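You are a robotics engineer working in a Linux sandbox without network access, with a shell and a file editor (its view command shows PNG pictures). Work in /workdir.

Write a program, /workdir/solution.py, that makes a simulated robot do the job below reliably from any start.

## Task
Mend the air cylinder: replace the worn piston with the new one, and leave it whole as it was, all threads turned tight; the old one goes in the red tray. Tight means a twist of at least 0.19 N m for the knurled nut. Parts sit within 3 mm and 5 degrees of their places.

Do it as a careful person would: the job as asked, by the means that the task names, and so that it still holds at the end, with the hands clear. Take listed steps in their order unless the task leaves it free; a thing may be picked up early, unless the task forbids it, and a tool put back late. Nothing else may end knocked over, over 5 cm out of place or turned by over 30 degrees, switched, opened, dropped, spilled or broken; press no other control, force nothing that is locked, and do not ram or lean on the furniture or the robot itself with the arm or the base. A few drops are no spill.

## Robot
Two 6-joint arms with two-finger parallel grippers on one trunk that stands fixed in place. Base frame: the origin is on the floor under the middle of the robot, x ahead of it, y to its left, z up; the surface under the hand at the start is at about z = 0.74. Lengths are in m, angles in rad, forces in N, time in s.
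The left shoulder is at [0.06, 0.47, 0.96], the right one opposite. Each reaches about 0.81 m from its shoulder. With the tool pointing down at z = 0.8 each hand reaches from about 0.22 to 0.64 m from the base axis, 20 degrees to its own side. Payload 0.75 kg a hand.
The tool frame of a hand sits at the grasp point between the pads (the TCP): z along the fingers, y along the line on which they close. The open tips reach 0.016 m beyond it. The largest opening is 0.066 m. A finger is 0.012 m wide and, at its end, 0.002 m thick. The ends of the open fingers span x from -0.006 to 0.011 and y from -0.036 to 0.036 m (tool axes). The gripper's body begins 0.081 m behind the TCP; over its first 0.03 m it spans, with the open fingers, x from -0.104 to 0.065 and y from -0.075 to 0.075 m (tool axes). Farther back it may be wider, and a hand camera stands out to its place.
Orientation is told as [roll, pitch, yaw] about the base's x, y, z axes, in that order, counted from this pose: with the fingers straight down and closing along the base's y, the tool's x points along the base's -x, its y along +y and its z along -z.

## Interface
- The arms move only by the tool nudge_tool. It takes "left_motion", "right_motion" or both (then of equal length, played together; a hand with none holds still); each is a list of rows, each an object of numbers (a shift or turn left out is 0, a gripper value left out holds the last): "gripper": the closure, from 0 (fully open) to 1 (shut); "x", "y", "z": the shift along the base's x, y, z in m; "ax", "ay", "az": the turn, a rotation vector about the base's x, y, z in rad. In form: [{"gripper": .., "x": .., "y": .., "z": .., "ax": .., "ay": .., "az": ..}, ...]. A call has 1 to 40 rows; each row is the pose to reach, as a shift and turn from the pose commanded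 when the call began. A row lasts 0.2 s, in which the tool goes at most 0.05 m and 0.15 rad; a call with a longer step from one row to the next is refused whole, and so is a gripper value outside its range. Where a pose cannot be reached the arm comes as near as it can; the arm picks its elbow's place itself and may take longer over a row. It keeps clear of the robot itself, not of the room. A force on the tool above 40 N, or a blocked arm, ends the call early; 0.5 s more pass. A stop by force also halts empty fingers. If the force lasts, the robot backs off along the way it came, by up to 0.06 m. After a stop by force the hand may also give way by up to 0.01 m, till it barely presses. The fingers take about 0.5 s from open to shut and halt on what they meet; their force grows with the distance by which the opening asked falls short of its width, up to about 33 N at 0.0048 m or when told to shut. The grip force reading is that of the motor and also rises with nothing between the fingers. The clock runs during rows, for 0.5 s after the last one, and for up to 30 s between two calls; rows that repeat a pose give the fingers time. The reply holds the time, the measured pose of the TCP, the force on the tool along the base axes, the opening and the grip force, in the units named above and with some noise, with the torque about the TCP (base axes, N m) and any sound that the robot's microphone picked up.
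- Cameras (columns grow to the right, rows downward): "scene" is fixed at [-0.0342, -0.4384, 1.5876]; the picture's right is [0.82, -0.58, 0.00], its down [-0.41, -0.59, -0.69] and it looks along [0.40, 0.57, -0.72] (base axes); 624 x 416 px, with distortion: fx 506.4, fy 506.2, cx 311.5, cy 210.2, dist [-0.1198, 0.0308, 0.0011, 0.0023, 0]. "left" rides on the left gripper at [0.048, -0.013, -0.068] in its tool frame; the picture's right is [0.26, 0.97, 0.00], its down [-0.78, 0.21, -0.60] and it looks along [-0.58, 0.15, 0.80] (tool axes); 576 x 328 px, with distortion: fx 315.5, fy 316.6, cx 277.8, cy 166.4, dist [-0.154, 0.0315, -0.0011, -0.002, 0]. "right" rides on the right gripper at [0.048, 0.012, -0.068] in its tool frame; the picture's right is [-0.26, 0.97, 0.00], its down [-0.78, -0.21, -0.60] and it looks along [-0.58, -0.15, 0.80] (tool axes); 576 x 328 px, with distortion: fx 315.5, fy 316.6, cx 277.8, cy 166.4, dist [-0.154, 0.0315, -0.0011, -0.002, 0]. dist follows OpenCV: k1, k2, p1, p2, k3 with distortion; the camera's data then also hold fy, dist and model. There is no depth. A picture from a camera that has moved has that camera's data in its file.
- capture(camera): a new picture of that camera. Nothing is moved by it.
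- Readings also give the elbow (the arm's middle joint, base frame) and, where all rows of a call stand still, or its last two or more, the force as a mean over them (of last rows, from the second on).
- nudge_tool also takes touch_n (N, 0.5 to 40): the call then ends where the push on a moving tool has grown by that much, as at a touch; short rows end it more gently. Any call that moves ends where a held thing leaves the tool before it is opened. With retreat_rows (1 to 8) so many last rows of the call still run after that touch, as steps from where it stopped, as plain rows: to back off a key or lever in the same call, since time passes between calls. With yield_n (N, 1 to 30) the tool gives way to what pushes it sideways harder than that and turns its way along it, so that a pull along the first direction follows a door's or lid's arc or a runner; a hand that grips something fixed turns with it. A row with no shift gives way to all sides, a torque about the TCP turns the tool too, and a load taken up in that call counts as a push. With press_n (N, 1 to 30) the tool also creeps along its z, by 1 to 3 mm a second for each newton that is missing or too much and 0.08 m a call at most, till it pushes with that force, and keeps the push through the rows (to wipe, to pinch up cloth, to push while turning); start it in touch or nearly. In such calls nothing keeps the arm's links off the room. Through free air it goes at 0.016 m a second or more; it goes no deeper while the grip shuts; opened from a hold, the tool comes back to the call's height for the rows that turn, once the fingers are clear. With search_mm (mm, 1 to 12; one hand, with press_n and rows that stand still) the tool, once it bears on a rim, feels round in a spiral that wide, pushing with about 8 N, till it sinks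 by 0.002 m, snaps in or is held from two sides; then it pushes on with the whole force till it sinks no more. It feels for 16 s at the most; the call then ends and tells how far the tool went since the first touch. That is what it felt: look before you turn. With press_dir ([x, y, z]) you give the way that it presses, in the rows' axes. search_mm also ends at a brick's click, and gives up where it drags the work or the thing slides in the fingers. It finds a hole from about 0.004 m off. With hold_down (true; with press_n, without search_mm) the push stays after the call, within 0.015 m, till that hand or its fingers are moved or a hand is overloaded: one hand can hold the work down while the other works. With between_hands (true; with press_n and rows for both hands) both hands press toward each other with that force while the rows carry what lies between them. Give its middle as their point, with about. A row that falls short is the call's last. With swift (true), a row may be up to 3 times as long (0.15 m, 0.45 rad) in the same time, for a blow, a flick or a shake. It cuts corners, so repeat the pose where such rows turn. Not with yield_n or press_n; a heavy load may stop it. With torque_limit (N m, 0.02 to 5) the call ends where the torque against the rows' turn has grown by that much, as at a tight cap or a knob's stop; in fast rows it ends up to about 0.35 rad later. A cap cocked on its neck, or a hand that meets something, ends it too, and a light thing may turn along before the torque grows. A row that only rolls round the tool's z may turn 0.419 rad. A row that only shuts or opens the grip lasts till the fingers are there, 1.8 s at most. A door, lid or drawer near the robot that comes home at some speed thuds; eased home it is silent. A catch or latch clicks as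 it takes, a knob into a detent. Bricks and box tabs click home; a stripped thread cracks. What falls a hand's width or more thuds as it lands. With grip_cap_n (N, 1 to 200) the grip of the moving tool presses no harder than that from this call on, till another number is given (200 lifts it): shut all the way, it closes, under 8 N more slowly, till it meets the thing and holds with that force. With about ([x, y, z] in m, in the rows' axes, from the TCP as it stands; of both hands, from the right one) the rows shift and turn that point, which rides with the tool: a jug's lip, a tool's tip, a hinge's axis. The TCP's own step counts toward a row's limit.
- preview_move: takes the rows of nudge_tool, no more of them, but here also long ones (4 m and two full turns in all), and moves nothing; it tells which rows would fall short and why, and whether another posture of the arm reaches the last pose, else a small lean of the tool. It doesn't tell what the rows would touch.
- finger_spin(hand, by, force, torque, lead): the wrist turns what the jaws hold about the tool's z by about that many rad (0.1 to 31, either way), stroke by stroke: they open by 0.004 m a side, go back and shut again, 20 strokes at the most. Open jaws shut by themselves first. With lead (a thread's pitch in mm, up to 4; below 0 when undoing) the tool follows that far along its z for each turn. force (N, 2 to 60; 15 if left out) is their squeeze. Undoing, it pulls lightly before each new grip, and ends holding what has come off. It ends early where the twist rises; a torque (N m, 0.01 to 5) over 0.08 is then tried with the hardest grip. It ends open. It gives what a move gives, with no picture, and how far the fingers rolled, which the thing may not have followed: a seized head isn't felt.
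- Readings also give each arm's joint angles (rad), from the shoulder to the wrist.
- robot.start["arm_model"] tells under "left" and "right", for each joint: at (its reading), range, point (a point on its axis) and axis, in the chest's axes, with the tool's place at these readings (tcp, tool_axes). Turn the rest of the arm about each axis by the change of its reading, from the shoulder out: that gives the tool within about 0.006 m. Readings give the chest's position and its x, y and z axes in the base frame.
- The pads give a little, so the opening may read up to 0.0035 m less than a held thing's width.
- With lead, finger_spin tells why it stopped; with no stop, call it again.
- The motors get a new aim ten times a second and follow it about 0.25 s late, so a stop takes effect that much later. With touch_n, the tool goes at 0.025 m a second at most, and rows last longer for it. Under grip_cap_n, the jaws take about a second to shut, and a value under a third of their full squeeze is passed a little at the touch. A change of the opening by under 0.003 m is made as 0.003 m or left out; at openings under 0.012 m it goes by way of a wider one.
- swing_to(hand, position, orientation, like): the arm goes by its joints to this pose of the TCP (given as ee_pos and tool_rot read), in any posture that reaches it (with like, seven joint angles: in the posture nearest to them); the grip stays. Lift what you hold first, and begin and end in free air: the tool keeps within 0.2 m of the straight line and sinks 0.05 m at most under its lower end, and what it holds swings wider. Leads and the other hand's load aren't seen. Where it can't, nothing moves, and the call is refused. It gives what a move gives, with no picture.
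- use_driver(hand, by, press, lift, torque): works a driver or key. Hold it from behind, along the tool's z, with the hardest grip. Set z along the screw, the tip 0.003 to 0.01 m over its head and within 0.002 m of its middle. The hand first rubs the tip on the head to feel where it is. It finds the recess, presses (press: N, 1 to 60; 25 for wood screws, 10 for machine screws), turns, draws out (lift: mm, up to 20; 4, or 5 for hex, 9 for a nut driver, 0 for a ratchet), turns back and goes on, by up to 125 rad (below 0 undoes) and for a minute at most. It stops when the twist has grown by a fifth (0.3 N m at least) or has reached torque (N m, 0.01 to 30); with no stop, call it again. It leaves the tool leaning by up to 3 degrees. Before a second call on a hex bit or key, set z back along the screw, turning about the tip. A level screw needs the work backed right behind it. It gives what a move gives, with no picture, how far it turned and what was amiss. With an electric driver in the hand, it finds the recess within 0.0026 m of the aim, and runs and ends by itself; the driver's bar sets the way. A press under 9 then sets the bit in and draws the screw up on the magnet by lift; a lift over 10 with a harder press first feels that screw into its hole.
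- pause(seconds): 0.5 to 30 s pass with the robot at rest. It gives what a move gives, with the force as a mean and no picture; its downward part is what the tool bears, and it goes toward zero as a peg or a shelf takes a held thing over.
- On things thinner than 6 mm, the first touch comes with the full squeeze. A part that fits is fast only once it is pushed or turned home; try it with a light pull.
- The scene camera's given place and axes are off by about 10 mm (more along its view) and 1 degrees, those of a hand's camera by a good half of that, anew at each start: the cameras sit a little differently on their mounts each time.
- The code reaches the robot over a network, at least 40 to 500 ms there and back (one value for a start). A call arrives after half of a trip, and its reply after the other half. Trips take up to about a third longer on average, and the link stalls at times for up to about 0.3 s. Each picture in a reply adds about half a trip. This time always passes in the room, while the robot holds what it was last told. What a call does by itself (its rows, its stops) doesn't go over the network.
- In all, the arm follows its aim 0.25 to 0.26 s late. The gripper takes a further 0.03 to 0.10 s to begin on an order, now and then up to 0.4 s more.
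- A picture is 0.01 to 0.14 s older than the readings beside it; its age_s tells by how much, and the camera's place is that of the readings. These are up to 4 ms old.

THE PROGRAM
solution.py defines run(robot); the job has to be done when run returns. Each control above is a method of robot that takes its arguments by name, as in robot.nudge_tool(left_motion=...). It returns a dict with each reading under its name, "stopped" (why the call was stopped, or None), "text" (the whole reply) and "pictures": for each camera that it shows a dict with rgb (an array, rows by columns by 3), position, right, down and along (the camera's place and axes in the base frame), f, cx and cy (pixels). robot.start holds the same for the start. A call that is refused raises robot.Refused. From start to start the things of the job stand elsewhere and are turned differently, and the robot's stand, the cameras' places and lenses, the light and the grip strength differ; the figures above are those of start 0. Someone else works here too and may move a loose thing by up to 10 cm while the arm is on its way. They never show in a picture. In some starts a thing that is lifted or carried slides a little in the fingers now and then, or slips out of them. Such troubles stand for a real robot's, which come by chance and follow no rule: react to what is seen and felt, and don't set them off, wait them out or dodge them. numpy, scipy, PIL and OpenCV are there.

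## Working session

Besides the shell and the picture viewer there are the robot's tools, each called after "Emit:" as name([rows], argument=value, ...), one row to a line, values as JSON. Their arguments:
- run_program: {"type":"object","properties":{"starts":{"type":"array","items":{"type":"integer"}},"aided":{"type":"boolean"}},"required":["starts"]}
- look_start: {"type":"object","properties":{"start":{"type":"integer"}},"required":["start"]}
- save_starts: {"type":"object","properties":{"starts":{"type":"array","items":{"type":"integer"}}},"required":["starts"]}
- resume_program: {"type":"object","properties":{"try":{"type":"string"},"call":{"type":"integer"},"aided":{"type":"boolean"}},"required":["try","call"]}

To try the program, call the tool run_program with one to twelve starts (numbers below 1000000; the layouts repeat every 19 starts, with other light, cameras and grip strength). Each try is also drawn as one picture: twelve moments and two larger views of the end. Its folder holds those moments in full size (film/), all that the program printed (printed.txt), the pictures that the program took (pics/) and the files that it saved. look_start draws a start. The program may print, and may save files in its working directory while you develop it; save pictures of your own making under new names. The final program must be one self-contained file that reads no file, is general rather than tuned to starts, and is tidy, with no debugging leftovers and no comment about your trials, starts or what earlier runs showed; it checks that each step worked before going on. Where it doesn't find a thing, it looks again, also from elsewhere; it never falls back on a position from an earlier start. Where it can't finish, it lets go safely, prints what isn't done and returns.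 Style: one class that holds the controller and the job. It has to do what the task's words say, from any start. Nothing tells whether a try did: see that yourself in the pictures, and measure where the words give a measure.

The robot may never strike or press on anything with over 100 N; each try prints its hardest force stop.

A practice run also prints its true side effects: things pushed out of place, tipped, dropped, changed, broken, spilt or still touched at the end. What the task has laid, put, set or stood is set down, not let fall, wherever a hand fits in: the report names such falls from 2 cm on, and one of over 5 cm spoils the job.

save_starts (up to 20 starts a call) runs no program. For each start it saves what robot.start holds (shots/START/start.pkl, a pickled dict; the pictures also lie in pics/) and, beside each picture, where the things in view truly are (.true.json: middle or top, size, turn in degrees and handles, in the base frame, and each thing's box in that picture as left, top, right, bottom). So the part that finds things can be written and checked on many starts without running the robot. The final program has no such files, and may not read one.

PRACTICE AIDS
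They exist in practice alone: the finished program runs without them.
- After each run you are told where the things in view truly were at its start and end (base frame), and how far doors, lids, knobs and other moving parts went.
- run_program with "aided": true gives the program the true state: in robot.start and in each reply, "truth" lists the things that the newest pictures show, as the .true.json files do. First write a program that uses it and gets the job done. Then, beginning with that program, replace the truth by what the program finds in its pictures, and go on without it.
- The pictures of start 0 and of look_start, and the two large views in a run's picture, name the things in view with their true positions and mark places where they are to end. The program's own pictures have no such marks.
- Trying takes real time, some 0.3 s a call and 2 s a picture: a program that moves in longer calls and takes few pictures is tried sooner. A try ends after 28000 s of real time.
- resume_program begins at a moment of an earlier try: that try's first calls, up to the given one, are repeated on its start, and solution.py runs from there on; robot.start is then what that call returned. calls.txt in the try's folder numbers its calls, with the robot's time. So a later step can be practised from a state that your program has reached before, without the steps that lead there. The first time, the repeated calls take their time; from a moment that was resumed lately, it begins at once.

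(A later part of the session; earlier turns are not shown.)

```bash
cd /workdir; wc -l src/*.py dev/*.py | tail -40; ls runs | tail -20; cat dev/build.sh dev/full.py
```

```text
   645 src/e_job.py
    85 dev/an1.py
    30 dev/an2.py
    32 dev/an3.py
    26 dev/an4.py
    24 dev/an5.py
    44 dev/an6.py
    21 dev/an7.py
    10 dev/crop.py
    24 dev/e10.py
    35 dev/e11.py
    46 dev/e12.py
    20 dev/e13.py
    16 dev/e14.py
    30 dev/e2.py
    26 dev/e3.py
    29 dev/e4.py
    36 dev/e5.py
    41 dev/e6.py
    32 dev/e7.py
    39 dev/e8.py
    30 dev/e9.py
     5 dev/ed.py
     2 dev/full.py
   120 dev/hooks.py
    28 dev/hull.py
    60 dev/kin.py
    33 dev/lib.py
    15 dev/mont.py
    10 dev/moved.py
     3 dev/part.py
    20 dev/t_fing.py
    29 dev/t_geo.py
    32 dev/t_geo2.py
    33 dev/t_geo3.py
    15 dev/t_nut.py
    23 dev/t_scan.py
    80 dev/vis.py
    10 dev/x25.py
  2856 total
016_start8
017_start0
017_start13
018_start0
019_start13
020_start13
021_start13
022_start0
023_start13
024_start13
024_start18
024_start3
024_start4
025_start4
026_start10
026_start15
026_start2
026_start3
026_start4
026_start5
#!/bin/bash
cd /workdir; cat src/*.py dev/hooks.py "$@" > solution.py; python3 -m py_compile solution.py
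def run(robot):
    j=Dev(robot); j.truth=robot.start.get('truth'); j.run(); log('END',j.n,j.reading['clock'])
```

```bash
cd /workdir; cat src/a_geom.py src/b_vision.py src/c_parts.py
```

```text
"""Mend the air cylinder: swap the worn piston for the new one and close the cylinder again.

The hand cameras are calibrated on the fingertips and the arms on the cylinder itself; all parts
are then located by fitting their outlines to the pictures. Poses are 4x4 matrices in a level
world frame that nearly coincides with the robot's base frame.
"""
from contextlib import suppress
from itertools import chain, product
from types import SimpleNamespace as Record

import cv2
import numpy as np
from scipy.spatial import ConvexHull
from scipy.spatial.transform import Rotation

HANDS = ("left", "right")
TRIES = 12
JOINTS = [0, 1, 3, 4, 5, 6]                   # the readings hold one joint that does not move
TOOL_DOWN = np.diag([-1.0, 1.0, -1.0])
UP = np.array([0.0, 0.0, 1.0])
TABLE = 0.74
CELL = 0.005
GRID = np.stack(np.meshgrid(np.arange(0.1, 0.8, CELL), np.arange(-0.55, 0.55, CELL), 0.0, indexing="ij"), -1)[:, :, 0]
WRIST = 0.2                                   # from the wrist's centre to the TCP
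FULL_OPENING = 0.066
TIP = 0.016                                   # from the TCP to the fingers' ends
FINGER = np.array([(-0.0017, 0, 0.016), (0.0082, 0, 0.016), (0.0082, 0.002, 0.016), (-0.0017, 0.002, 0.016),
                   (0.0142, 0.002, -0.014), (0.0142, 0.015, -0.014), (-0.0196, 0.0049, -0.034), (-0.032, 0.008, -0.068),
                   (0.021, 0.06, -0.014), (-0.032, 0.06, -0.068), (0.025, 0.008, -0.05)])
STRAIGHT_ELBOW = 0.23
STRETCH = 0.6                                 # the farthest that the wrist is taken from the shoulder

STRENGTH = 1.16                               # the moment, in kg m, that the shoulder is asked to lift
MAX_LEAN = 0.65                               # beyond it, a part is set down on the way and gripped anew

# The joints rest short of their command by a sag, give or take their friction;
# at the shoulder, both grow with its moment.
SAG = np.array([0.0, 0.0, -0.0075, 0.0, -0.001, 0.0])
SAG_BY_MOMENT = np.array([0.0, -0.0245, 0.0, 0.0, 0.0, 0.0])
FRICTION = np.array([0.0015, 0.0, 0.005, 0.0, 0.0, 0.0])
FRICTION_BY_MOMENT = np.array([0.0, 0.016, 0.0, 0.0, 0.0, 0.0])
STIFFNESS = np.array([86.0, 250.0, 250.0, 60.0, 100.0, 7.7])

SWINGS = np.array([0.0, -0.5, 0.5, -1.0, 1.0, -1.5, 1.5, -2.1, 2.1, -2.7, 2.7])     # turns of the hand to choose from
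SWEEP = 2.9                                   # half of the wrist's stroke on a nut
STROKE_OPENING = 0.031                        # clears both the nut and the piston rod
SNUG, ENOUGH, TIGHT = 0.13, 0.255, 0.3        # twists as the wrist feels them, its own friction included


# ---------------------------------------------------------------------------------- geometry

def turn(vector):
    """The rotation matrix of a rotation vector."""
    return cv2.Rodrigues(np.asarray(vector, float))[0]


def turn_vector(matrix):
    return Rotation.from_matrix(matrix).as_rotvec()


def frame(position=(0, 0, 0), axes=None):
    pose = np.eye(4)
    pose[:3, 3] = position
    if axes is not None:
        pose[:3, :3] = axes
    return pose


def inverse(pose):
    return frame(-pose[:3, :3].T @ pose[:3, 3], pose[:3, :3].T)


def apply(pose, points):
    return np.asarray(points, float) @ pose[:3, :3].T + pose[:3, 3]


def offset(six):
    """The pose made of a shift and a rotation vector."""
    return frame(six[:3], turn(six[3:]))


def offset_of(pose):
    return np.r_[pose[:3, 3], turn_vector(pose[:3, :3])]


def spread_about(origin, deviations):
    """The covariance of a pose that may shift along and turn about the axes of a frame in it."""
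    axes = origin[:3, :3]
    carry = np.block([[axes, np.cross(origin[:3, 3], axes.T).T], [np.zeros((3, 3)), axes]])
    return carry @ np.diag(np.square(deviations)) @ carry.T


def turned_about(pose, point, vector):
    return frame(point, turn(vector)) @ shifted(pose, -np.asarray(point))


def shifted(pose, shift):
    return frame(pose[:3, 3] + shift, pose[:3, :3])


def raised(pose, height):
    return shifted(pose, height * UP)


def between(a, b, share):
    way = turn_vector(b[:3, :3] @ a[:3, :3].T)
    return frame(a[:3, 3] + share * (b[:3, 3] - a[:3, 3]), turn(share * way) @ a[:3, :3])


def eased(start, goal, speed):
    """The rows of a straight move that starts and ends gently."""
    way = pose_error(goal, start)
    count = int(1.4 * max(norm(way[:3]) / (0.2 * speed), norm(way[3:]) / 0.1)) + 1
    share = np.arange(1, count + 1) / count
    return [between(start, goal, s) for s in 0.2 * share + 0.8 * share * share * (3 - 2 * share)]


def norm(vector):
    return float(np.linalg.norm(vector))


def apart(a, b):
    """The level distance between two poses."""
    return norm(a[:2, 3] - b[:2, 3])


def heading(angle):
    return np.array([np.cos(angle), np.sin(angle), 0.0])


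def bearing(vector):
    return float(np.arctan2(vector[1], vector[0]))


def wrap(angle, period=2 * np.pi):
    return (angle + period / 2) % period - period / 2


def tilt_of(pose):
    """The angle of a pose's z from the vertical, up or down."""
    return float(np.arccos(np.clip(abs(pose[2, 2]), 0, 1)))


def is_upright(pose):
    return pose[2, 2] > 0.9


def angle_between(a, b):
    return norm(pose_error(a, b)[3:])


def slant(grip):
    """The tool's lean at which a part that it holds like this is upright."""
    return float(np.arctan2(-grip[0, 2], -grip[2, 2]))


def yaw_of(tool):
    return bearing(tool[:3, 1]) - np.pi / 2


def tool_pose(position, yaw, lean=0.0):
    """Fingers down, with the camera looking and the fingertips leaning toward yaw."""
    return frame(position, turn(lean * np.cross(heading(yaw), UP)) @ turn(yaw * UP) @ TOOL_DOWN)


def hand_points(opening):
    """Points on the underside of hand and wrist in the tool frame, the four corners of the fingertips first."""
    sections = ((0.016, -0.0017, 0.0082, 0.002), (0.0, -0.007, 0.012, 0.009), (-0.016, -0.014, 0.016, 0.017), (-0.04, -0.023, 0.025, 0.027))
    fingers = [(x, side * (opening / 2 + out), z) for z, *across, out in sections for x in across for side in (-1, 1)]
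    camera = product((0.04, 0.052, 0.064), np.linspace(-0.03, 0.03, 5), [-0.056])
    rail = product(np.linspace(-0.03, 0.065, 7), np.linspace(-0.077, 0.077, 11), [-0.072])
    block = product(np.linspace(-0.112, -0.04, 6), np.linspace(-0.05, 0.05, 7), [-0.09])
    wrist = [0.05 * heading(angle) - back * UP for angle in np.arange(16) * np.pi / 8 for back in np.arange(0.12, 0.25, 0.02)]
    return np.array([*fingers, *camera, *rail, *block, *wrist])


def shoulder_moment(wrist_out, wrist_up, tip_out, load):
    """What arm and load weigh on the shoulder, in kg m, from where the wrist and the TCP are."""
    upper, fore, stretch = 0.306, 0.3, np.hypot(wrist_out, wrist_up)
    bend = np.arccos(np.clip((stretch ** 2 + upper ** 2 - fore ** 2) / (2 * stretch * upper), -1, 1))
    elbow_out = upper * np.cos(np.arctan2(wrist_up, wrist_out) + bend)
    return 0.843 * elbow_out + 0.948 * wrist_out + (0.365 + load / 9.81) * tip_out


def forward(arm, angles):
    """The tool's pose at these joint angles, and its Jacobian."""
    pose, axes, points = np.eye(4), [], []
    for axis, point, angle in zip(arm.axes, arm.points, angles - arm.zero):
        axes.append(pose[:3, :3] @ axis)
        points.append(apply(pose, point))
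        rotation = turn(axis * angle)
        pose = pose @ frame(point - rotation @ point, rotation)
    pose = pose @ arm.tool
    axes = np.array(axes)
    return pose, np.r_[np.cross(axes, pose[:3, 3] - np.array(points)).T, axes.T]


def pose_error(goal, pose):
    return np.r_[goal[:3, 3] - pose[:3, 3], turn_vector(goal[:3, :3] @ pose[:3, :3].T)]


def backward(arm, goal, angles):
    """Joint angles for a tool pose, starting from the given ones, and the error that is left."""
    for _ in range(40):
        pose, jacobian = forward(arm, angles)
        error = pose_error(goal, pose)
        if np.abs(error).max() < 2e-6:
            break
        step = jacobian.T @ np.linalg.solve(jacobian @ jacobian.T + 1e-6 * np.eye(6), error)
        angles = np.clip(angles + step * min(1.0, 0.4 / np.abs(step).max()), *arm.limits)
    return angles, np.abs(error).max()


# ---------------------------------------------------------------------------------- shapes

def prism(corners, low, high, edges=True):
    """An upright convex solid; its corners run anticlockwise."""
    corners = np.asarray(corners, float)
    sides = np.roll(corners, -1, 0) - corners
    out = sides[:, ::-1] * [1, -1] / np.linalg.norm(sides, axis=1)[:, None]
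    shape = Record(planes=np.r_[np.c_[out, np.zeros(len(out))], [UP, -UP]],
                   reach=np.r_[(out * corners).sum(1), high, -low], round=None, edges=[],
                   corners=np.array([[*corner, z] for corner in corners for z in (low, high)]))
    if edges:
        for a, side in zip(corners, sides):
            shape.edges += [segment(np.r_[a, z], np.r_[a + side, z]) for z in (low, high)]
    return shape


def box(low, high):
    return prism([[high[0], low[1]], high[:2], [low[0], high[1]], low[:2]], low[2], high[2])


def plate(half_x, half_y, chamfer, low, high):
    x, y, c = half_x, half_y, chamfer
    return prism([[x, c - y], [x, y - c], [x - c, y], [c - x, y],
                  [-x, y - c], [-x, c - y], [c - x, -y], [x - c, -y]], low, high)


def segment(a, b, dark=0, step=0.003):
    """Points along an edge: place, direction and whether it is darker on its left."""
    count = max(1, int(norm(b - a) / step))
    points = a + (np.arange(count)[:, None] + 0.5) / count * (b - a)
    return np.c_[points, np.tile(np.r_[(b - a) / norm(b - a), dark], (count, 1))]


def circle(centre, radius, z, dark=0):
    angles = np.linspace(0, 2 * np.pi, max(14, int(2 * np.pi * radius / 0.0027)), endpoint=False)
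    cos, sin, one = np.cos(angles), np.sin(angles), np.ones(len(angles))
    return np.c_[centre[0] + radius * cos, centre[1] + radius * sin, z * one, -sin, cos, 0 * one, dark * one]


def ring(centre, radius, z, dark=0):
    """A round edge that hides nothing."""
    return Record(planes=None, round=None, edges=[circle(centre, radius, z, dark)])


def rod(centre, radius, low, high, dark=0, ends=(True, True)):
    """An upright round solid."""
    centre, angles = np.asarray(centre, float)[:2], np.arange(20) * np.pi / 10
    shape = prism(centre + radius * np.c_[np.cos(angles), np.sin(angles)], low, high, False)
    shape.round = Record(centre=centre, radius=radius, low=low, high=high, dark=dark, ends=ends)
    return shape


def round_edges(solid, eye):
    """The rims of a round solid and its two side lines as seen from the eye."""
    edges, view = [], eye[:2] - solid.centre
    for shown, z, outside in zip(solid.ends, (solid.low, solid.high), (-1, 1)):
        if shown:
            above = np.sign(eye[2] - z)
            rim = circle(solid.centre, solid.radius, z, solid.dark * above)
            rim[((rim[:, :2] - solid.centre) @ view > solid.radius ** 2) == (above == outside), 6] = 0
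            edges.append(rim)
    if norm(view) > solid.radius:
        for side in (1, -1):
            angle = bearing(view) + side * np.arccos(solid.radius / norm(view))
            foot = solid.centre + solid.radius * heading(angle)[:2]
            ends = [np.r_[foot, solid.low], np.r_[foot, solid.high]][::side]
            edges.append(segment(*ends, dark=solid.dark))
    return edges


def hidden(points, eye, shapes):
    covered = np.zeros(len(points), bool)
    for shape in shapes:
        if shape.planes is not None:
            slope = (points - eye) @ shape.planes.T
            slope[np.abs(slope) < 1e-12] = 1e-12
            hit = (shape.reach - 0.0002 - shape.planes @ eye) / slope
            enter = np.where(slope < 0, hit, 0).max(1)
            covered |= np.where(slope > 0, hit, 1).min(1).clip(max=1) > enter.clip(min=0)
    return covered


def gaps(points, things):
    """For each point, about how far it is outside these things, given as (shapes, pose)."""
    least = np.inf
    for shapes, pose in things:
        local = apply(inverse(pose), points)
        for shape in shapes:
            if shape.planes is not None:
                least = np.minimum(least, (local @ shape.planes.T - shape.reach).max(-1))
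    return least


def finger_edges(opening):
    """The straight edges of both fingertips in the tool frame."""
    lines = [((0.0087, 0.0030, 0.0135), (0.0132, 0.0128, -0.0090), 0.0018),
             ((-0.0001, 0.0, 0.0161), (0.0066, 0.0, 0.0160), 0.0011),
             ((-0.0196, 0.0049, -0.0339), (-0.0022, 0.0001, 0.0148), 0.0026)]
    edges = []
    for side in (1, -1):
        for a, b, step in lines:
            ends = [(np.array(p) + [0, opening / 2, 0]) * [1, side, 1] for p in (a, b)]
            edges.append(segment(*ends[::-side], dark=1, step=step))
    return np.concatenate(edges)


# ---------------------------------------------------------------------------------- pictures

def make_view(picture):
    rgb = np.asarray(picture["rgb"], np.float32)
    axes = np.array([picture["right"], picture["down"], picture["along"]], float).T
    lens = np.array([[picture["f"], 0, picture["cx"]], [0, picture.get("fy", picture["f"]), picture["cy"]], [0, 0, 1]])
    return Record(image=cv2.GaussianBlur(rgb, (0, 0), 0.7), lens=lens,
                  dist=np.array(picture.get("dist", np.zeros(5)), float),
                  pose=frame(picture["position"], Rotation.from_matrix(axes).as_matrix()),
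                  free=np.ones(rgb.shape[:2], np.uint8), size=np.array(rgb.shape[1::-1]), covers=[], maps=None)


def project(view, points):
    """Pixels of points given in the camera's frame."""
    depth = np.maximum(points[..., 2], 1e-3)
    x, y = points[..., 0] / depth, points[..., 1] / depth
    r2 = np.minimum(x * x + y * y, 2.5)
    k1, k2, p1, p2, k3 = view.dist
    gain = 1 + r2 * (k1 + r2 * (k2 + r2 * k3))
    bent = np.stack([x * gain + 2 * p1 * x * y + p2 * (r2 + 2 * x * x),
                     y * gain + p1 * (r2 + 2 * y * y) + 2 * p2 * x * y], -1)
    return bent * np.diag(view.lens)[:2] + view.lens[:2, 2]


def rays(view, pixels):
    """Unit directions of pixels in the camera's frame."""
    flat = cv2.undistortPointsIter(np.asarray(pixels, float).reshape(-1, 1, 2), view.lens, view.dist,
                                   None, None, (3, 30, 1e-9)).reshape(-1, 2)
    lines = np.c_[flat, np.ones(len(flat))]
    return lines / np.linalg.norm(lines, axis=1)[:, None]


def sample(image, pixels, border=cv2.BORDER_REPLICATE):
    pixels = pixels.astype(np.float32)
    return cv2.remap(image, pixels[..., 0], pixels[..., 1], cv2.INTER_LINEAR, borderMode=border)


def blank(view, corners):
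    """Mark the pixels of a convex solid, given by its corners in the camera's frame, as not to be used."""
    pixels = np.clip(project(view, corners), -3000, 3000).round().astype(np.int32)
    cv2.fillPoly(view.free, [cv2.convexHull(pixels)], 0)


def add_fingers(view, mount, opening):
    """Note what the fingers hide: as solids, and as the pixels that they cover."""
< truncated lines 365-392 >
...~hidden(edges[:, :3], eye, shapes)]
    for other, other_pose in [*others, *view.covers]:
        back = inverse(other_pose)
        edges = edges[~hidden(apply(back @ pose, edges[:, :3]), back[:3, 3], other)]
    return edges


def nearest_edges(view, pixels, normals, dark, window):
    """For each pixel, the distance along its normal to the picture's edge and that edge's strength."""
    steps = np.arange(-window - 1, window + 1.01, 0.5)
    line = pixels[:, None] + steps[None, :, None] * normals[:, None]
    aside = (normals[:, ::-1] * [1, -1])[:, None]
    profile = sum(sample(view.image, line + k * aside) for k in (-1, 0, 1)) / 3
    change, steps = profile[:, 2:] - profile[:, :-2], steps[1:-1]
    slope = np.where(dark[:, None] * change.sum(2) < 0, 0.0, np.sqrt((change ** 2).mean(2)))
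    inner = slope[:, 1:-1]
    merit = ((inner >= slope[:, 2:]) & (inner > slope[:, :-2])) * np.sqrt(inner) * np.exp(-(steps[1:-1] / window) ** 2)
    row, best = np.arange(len(pixels)), merit.argmax(1) + 1
    a, b, c = slope[row, best - 1], slope[row, best], slope[row, best + 1]
    distance = steps[best] + np.clip(0.25 * (a - c) / np.minimum(a - 2 * b + c, -1e-6), -0.5, 0.5)
    return distance, np.where(merit.max(1) > 0, b, 0.0)


def no_fit(pose):
    return Record(pose=pose, score=0.0, count=0, information=np.zeros((6, 6)))


def fit_edges(view, edges_at, pose, spread, windows=(5, 3, 2, 2), prior=None):
    """Refine a pose (thing to camera) so that the thing's edges meet the picture's.

    spread is the covariance, or the six deviations, of the prior pose in the thing's own frame.
    """
    spread = np.asarray(spread, float)
    belief = np.linalg.inv(spread) if spread.ndim == 2 else np.diag(spread ** -2.0)
    prior = pose if prior is None else prior
    result = no_fit(pose)
    for window in windows:
        edges = edges_at(result.pose)
        if len(edges) < 12:
            return no_fit(pose)
        pixels, normals = edge_pixels(view, result.pose, edges)
        distance, strength = nearest_edges(view, pixels, normals, edges[:, 6], window)
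        moved = [project(view, apply(result.pose @ offset(1e-5 * unit), edges[:, :3])) for unit in np.eye(6)]
        jacobian = np.stack([((m - pixels) * normals).sum(1) / 1e-5 for m in moved], 1)
        so_far, step = offset_of(inverse(prior) @ result.pose), np.zeros(6)
        for _ in range(5):
            miss = distance - jacobian @ step
            weight = (strength > 2) * strength / (strength + 8) / (1 + (4 * miss / window) ** 2) * (2 / window) ** 2
            information = jacobian.T @ (jacobian * weight[:, None])
            step = np.linalg.solve(information + belief, jacobian.T @ (weight * distance) - belief @ so_far)
        met = (np.abs(distance - jacobian @ step) < 1) & (strength > 2.5)
        result = Record(pose=result.pose @ offset(step), score=float(met.mean()), count=int(met.sum()),
                        information=information)
    return result


def edge_maps(image, blur):
    """For 16 directions, how clearly each pixel lies on an edge across it: any edge, and one that brightens."""
    smooth = cv2.GaussianBlur(image, (0, 0), blur)
    gx, gy = (cv2.Sobel(smooth, -1, *order) * blur / 8 for order in ((1, 0), (0, 1)))
    xx, xy, yy = (gx * gx).mean(2), (gx * gy).mean(2), (gy * gy).mean(2)
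    power, light_x, light_y = xx + yy + 1e-6, gx.sum(2), gy.sum(2)
    clear = np.sqrt(power) / (np.sqrt(power) + 5)
    maps = []
    for angle in np.arange(16) * np.pi / 8:
        c, s = float(np.cos(angle)), float(np.sin(angle))
        across = ((c * c * xx + 2 * c * s * xy + s * s * yy) / power) ** 3 * clear
        maps.append((across, across * (c * light_x + s * light_y > 0)))
    return np.array(maps, np.float32)


def direction_index(normals):
    return np.round(np.arctan2(normals[:, 1], normals[:, 0]) / (np.pi / 8)).astype(int) % 16


def peaks(score, count, radius):
    """The best places (column, row) in a score map, kept apart by the radius."""
    score, found = score.copy(), []
    for _ in range(count):
        row, column = np.unravel_index(score.argmax(), score.shape)
        found.append((float(score[row, column]), np.array([column, row])))
        cv2.circle(score, (int(column), int(row)), int(radius), -1e3, -1)
    return found


def slide_edges(view, edges_at, poses, reach, count=3, up=None):
    """Slide each pose across the picture by up to reach pixels; the best results, best first.

    With up, the poses glide in the planes across that direction; without, they swing round the camera.
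    """
    if view.maps is None:
        view.maps = edge_maps(view.image, 1.5) - 0.15
        view.maps[:, :, view.free == 0] = 0
    maps, found = np.pad(view.maps, ((0, 0), (0, 0), (reach, reach), (reach, reach))), []
    for pose in poses:
        edges = edges_at(pose)
        if len(edges) < 12:
            continue
        pixels, normals = edge_pixels(view, pose, edges)
        total = sum(maps[k, int(dark), y:y + 2 * reach + 1:2, x:x + 2 * reach + 1:2]
                    for (x, y), k, dark in zip(pixels.round().astype(int), direction_index(normals), edges[:, 6]))
        for score, spot in peaks(total / np.sqrt(len(edges)), count, 4):
            a, b = rays(view, [pixels.mean(0), pixels.mean(0) + 2 * spot - reach])
            if up is None:
                found.append((score, frame(axes=turn(np.cross(a, b))) @ pose))
            elif max(a @ up, b @ up) < -0.15:
                depth = apply(pose, edges[:, :3].mean(0)) @ up
                found.append((score, shifted(pose, depth * (b / (b @ up) - a / (a @ up)))))
    return [pose for _, pose in sorted(found, key=lambda item: -item[0])[:count]]


def merit(fit):
    return fit.score * np.sqrt(fit.count)


def fit_standing(view, shapes, poses, reach, spread, others=(), taken=()):
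    """The best fit of a thing near these world poses but clear of the taken points; place is its world pose."""
    back = inverse(view.pose)
    covers = [(other, back @ pose) for other, pose in others]

    def edges_at(pose):
        return visible_edges(view, shapes, pose, covers)

    guesses = [back @ pose for pose in poses]
    if reach:
        guesses = slide_edges(view, edges_at, guesses, reach, 4 + 3 * len(taken), back[:3, 2])
        guesses = [guess for guess in guesses
                   if all(norm(((view.pose @ guess)[:3, 3] - point)[:2]) > 0.018 for point in taken)][:4]
    fit = max([no_fit(back)] + [fit_edges(view, edges_at, guess, spread) for guess in guesses], key=merit)
    fit.place = view.pose @ fit.pose
    return fit


def scan_places(view, height, middle, radius):
    """Points at this height within the radius of the middle, spread evenly over the picture."""
    pixels = np.stack(np.meshgrid(*(np.arange(20, size, 40) for size in view.size)), -1).reshape(-1, 2)
    lines, eye = rays(view, pixels) @ view.pose[:3, :3].T, view.pose[:3, 3]
    lines = lines[lines[:, 2] < -0.2]
    points = eye + lines * (height - eye[2]) / lines[:, 2:]
    return points[np.linalg.norm(points[:, :2] - middle[:2], axis=1) < radius]


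def top_view(view, height):
    """The picture's colours on the level grid at this height; black where it does not show the grid."""
    points = apply(inverse(view.pose), GRID + height * UP)
    pixels = project(view, points)
    colours = sample(view.image * view.free[..., None], pixels, cv2.BORDER_CONSTANT)
    return colours * (points[..., 2] > 0.6 * np.linalg.norm(points, axis=-1))[..., None]


def is_red(colours):
    return (colours[..., 0] > 1.9 * colours[..., 1:].max(-1)) & (colours[..., 0] > 50)


def is_bench(colours, middle):
    """Which cells have the colour that prevails on the bench round the middle."""
    tint = np.log(colours[..., :2] + 4) - np.log(colours[..., 1:] + 4)
    light = colours.mean(-1)
    warm = (tint.min(-1) > 0.05) & (light > 45) & ~is_red(colours)
    near = warm & (np.linalg.norm(GRID[..., :2] - middle[:2], axis=-1) < 0.3)
    if near.sum() < 200:
        return np.zeros(light.shape, bool)
    alike = np.abs(tint - np.median(tint[near], 0)).max(-1) < 0.16
    return cv2.medianBlur((warm & alike & (light > 0.55 * np.median(light[near]))).astype(np.uint8), 5) > 0


def blueness(view, points):
    """How much bluer than the bench the picture is at these world points; None if either is hardly in view."""
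    pixels = project(view, apply(inverse(view.pose), points))
    colours = sample(view.image * view.free[..., None], pixels[None], cv2.BORDER_CONSTANT)[0]
    colours, bench = colours[colours.min(1) > 20], top_view(view, TABLE)
    bench = bench[is_bench(bench, points[0])]
    if len(colours) < 0.6 * len(points) or len(bench) < 50:
        return None
    return np.median(colours[:, 2] / colours[:, 0]) / np.median(bench[:, 2] / bench[:, 0])


def fit_tray(views, middle, before=None):
    """The tray's pose from where the views show red or bench: as before if nothing speaks against that, None if in doubt."""
    def inside(points):
        return (np.abs(points)[..., :2] < TRAY_SIZE[:2] / 2 - 0.004).all(-1)

    evidence = np.zeros(GRID.shape[:2], np.float32)
    for view in views:
        foot, rim = top_view(view, TABLE + TRAY_FLOOR), top_view(view, TABLE + TRAY_SIZE[2])
        evidence += 1.0 * (is_red(foot) & is_red(rim)) - (is_bench(foot, middle) | is_bench(rim, middle))
    if before is not None and (evidence[inside(apply(inverse(before), GRID))] < 0).mean() < 0.08:
        return before
    cells = np.stack(np.meshgrid(*[np.arange(-22, 23) * CELL] * 2, 0.0, indexing="ij"), -1)[:, :, 0]
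    yaws = np.arange(0, np.pi, np.pi / 30)
    masks = [np.float32(inside(cells @ turn(yaw * UP))) for yaw in yaws]
    scores = np.array([cv2.filter2D(evidence.clip(-1, 1), -1, mask / mask.sum(), borderType=cv2.BORDER_CONSTANT) for mask in masks])
    score = scores.max(0)
    places = GRID[score > score.max() - 0.03]
    if score.max() < 0.45 or np.ptp(places, axis=0).max() > 0.03:
        return None
    return frame(places.mean(0) + TABLE * UP, turn(yaws[scores.max((1, 2)).argmax()] * UP))


# ---------------------------------------------------------------------------------- the parts
# The cylinder's and the head's frames lie in the head's top face, a nut's and a piston's in its foot.

HEAD_TOP = 0.098                              # above the bench
STUDS = [np.array([x, y, 0.0]) for x, y in ((-0.038, -0.038), (0.038, 0.038), (-0.038, 0.038), (0.038, -0.038))]
STUD_TOP = 0.014
THREAD = 0.0075                               # a nut's travel from the start of the thread to its seat
LEAD = 0.00125 / (2 * np.pi)                  # its travel for each radian
MOUTH_TOP = -0.016
BORE_FLOOR = -0.068
ROD_TOP = 0.057
TRAY_SIZE = np.array([0.15, 0.14, 0.03])
TRAY_FLOOR = 0.004
RUST = 1.31                                   # a worn piston's disc is less blue than this, beside the bench

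BODY = [box((-0.056, -0.072, -HEAD_TOP), (0.056, 0.072, -0.088)), plate(0.05, 0.05, 0.008, -0.088, BORE_FLOOR),
        rod((0, 0), 0.045, BORE_FLOOR, MOUTH_TOP), *(rod(stud, 0.0036, BORE_FLOOR, 0.0, ends=(False, False)) for stud in STUDS)]
MOUTH = [ring((0, 0), 0.0422, MOUTH_TOP)]
COVER = [plate(0.05, 0.05, 0.0085, -0.016, 0.0), rod((0, 0), 0.018, 0.0, 0.0168)]
TRAY = [box(TRAY_SIZE * (-0.5, -0.5, 0) + inset, TRAY_SIZE * (0.5, 0.5, 1) - cut) for inset, cut in
        (((0, 0, 0), (0, 0, 0.026)), ((0.144, 0, 0), 0), ((0, 0.134, 0), 0), (0, (0.144, 0, 0)), (0, (0, 0.134, 0)))]


def nut_shapes(centre):
    return [rod(centre, 0.01225, 0.006, 0.017, dark=1), ring(centre, 0.0044, 0.017),
            rod(centre, 0.008, 0.0, 0.006, ends=(True, False)), ring(centre, 0.0045, 0.0)]


# foot, contact, tips: heights of the underside, of the grip's middle and of the fingers' ends;
# width, span: the opening when held and when approached; leans: how far the hand can lean to set it down;
# swing: the step in which its pivoting in the fingers is searched; sway: lean kept in hand to right it;
# draw: the lift that frees it from the cylinder; stops: heights above its seat where it may stay;
# sunk: how many of its shapes are out of sight on its seat; ledge: where on the cylinder it may land;
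# yaws: the turns to search when it stands; tilts: the other ways in which it can lie.
NUT = dict(shapes=nut_shapes((0, 0)), foot=0.0, contact=0.0115, tips=0.002, width=0.0238, span=0.034, weight=0.0,
           leans=(-0.62, 0.75), swing=0.15, sway=0.0, draw=0.012, stops=(0, 0.0025, 0.005, THREAD, 0.011),
           sunk=0, ledge=0.0, yaws=(0,), tilts=(np.pi / 2, np.pi, 0.95))
HEAD = dict(shapes=COVER + [ring((0, 0), 0.0084, 0.0172)] + [ring(stud, 0.0046, 0.0) for stud in STUDS],
            foot=-0.016, contact=0.011, tips=0.0025, width=0.0357, span=0.052, weight=5.0,
            leans=(-0.6, 0.75), swing=0.07, sway=0.1, draw=0.09, stops=(0, 0.01, 0.02, 0.03),
            sunk=0, ledge=0.03, yaws=(0, -0.15, 0.15, -0.3, 0.3, -0.45, 0.45, -0.6, 0.6, -0.75, 0.75), tilts=())
PISTON = dict(shapes=[rod((0, 0), 0.0395, 0.0015, 0.02), rod((0, 0), 0.008, 0.02, 0.1235)],
              foot=0.0, contact=0.098, tips=0.086, width=0.0155, span=0.044, weight=4.5,
              leans=(-1.1, 1.1), swing=0.05, sway=0.06, draw=0.1, stops=(0, 0.017, 0.034, 0.05),
              sunk=1, ledge=MOUTH_TOP, yaws=(0,), tilts=(1.865,))


def make_part(name, kind, seat):
    outline = np.concatenate([shape.corners for shape in kind["shapes"] if shape.planes is not None] + [[kind["foot"] * UP]])
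    return Record(name=name, seat=frame(seat), pose=None, seated=kind is not PISTON, dropped=False, outline=outline,
                  radius=np.linalg.norm(outline[:, :2], axis=1).max(), hand=hand_points(kind["span"]), **kind)


def middle_of(part):
    """The point by which a part is gripped."""
    return apply(part.pose, part.contact * UP)


def heights_of(part):
    return apply(part.pose, part.outline)[:, 2]


def is_sound(part):
    """Whether a part stands upright, and did not get there by a fall."""
    return is_upright(part.pose) and not part.dropped


def resting(part, point, axes):
    """The pose with these axes in which a part rests on a point."""
    return frame(point - np.r_[part.contact * axes[:2, 2], (part.outline @ axes[2]).min()], axes)


def gripping(part, axes, aside=0.003):
    """The tool's pose with these axes round a part, as deep as the fingertips may go."""
    floor = part.pose[2, 3] + part.tips if is_upright(part.pose) else heights_of(part).min() + 0.0015
    middle = np.r_[middle_of(part)[:2], max(middle_of(part)[2], floor + 0.007)]
    pose = frame(middle, axes) @ frame((-aside, 0, part.contact - part.tips - TIP))
    excess = max(floor - apply(pose, part.hand[:4])[:, 2].min(), 0)
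    return pose @ frame((0, 0, excess / axes[2, 2]))


def crowding(part, tool, things):
    """How much of the hand, opened for a part, comes within a centimetre of the bench or of these things."""
    points = apply(tool, part.hand)
    return norm((0.01 - np.r_[gaps(points, things), points[4:, 2] - TABLE]).clip(min=0))
```

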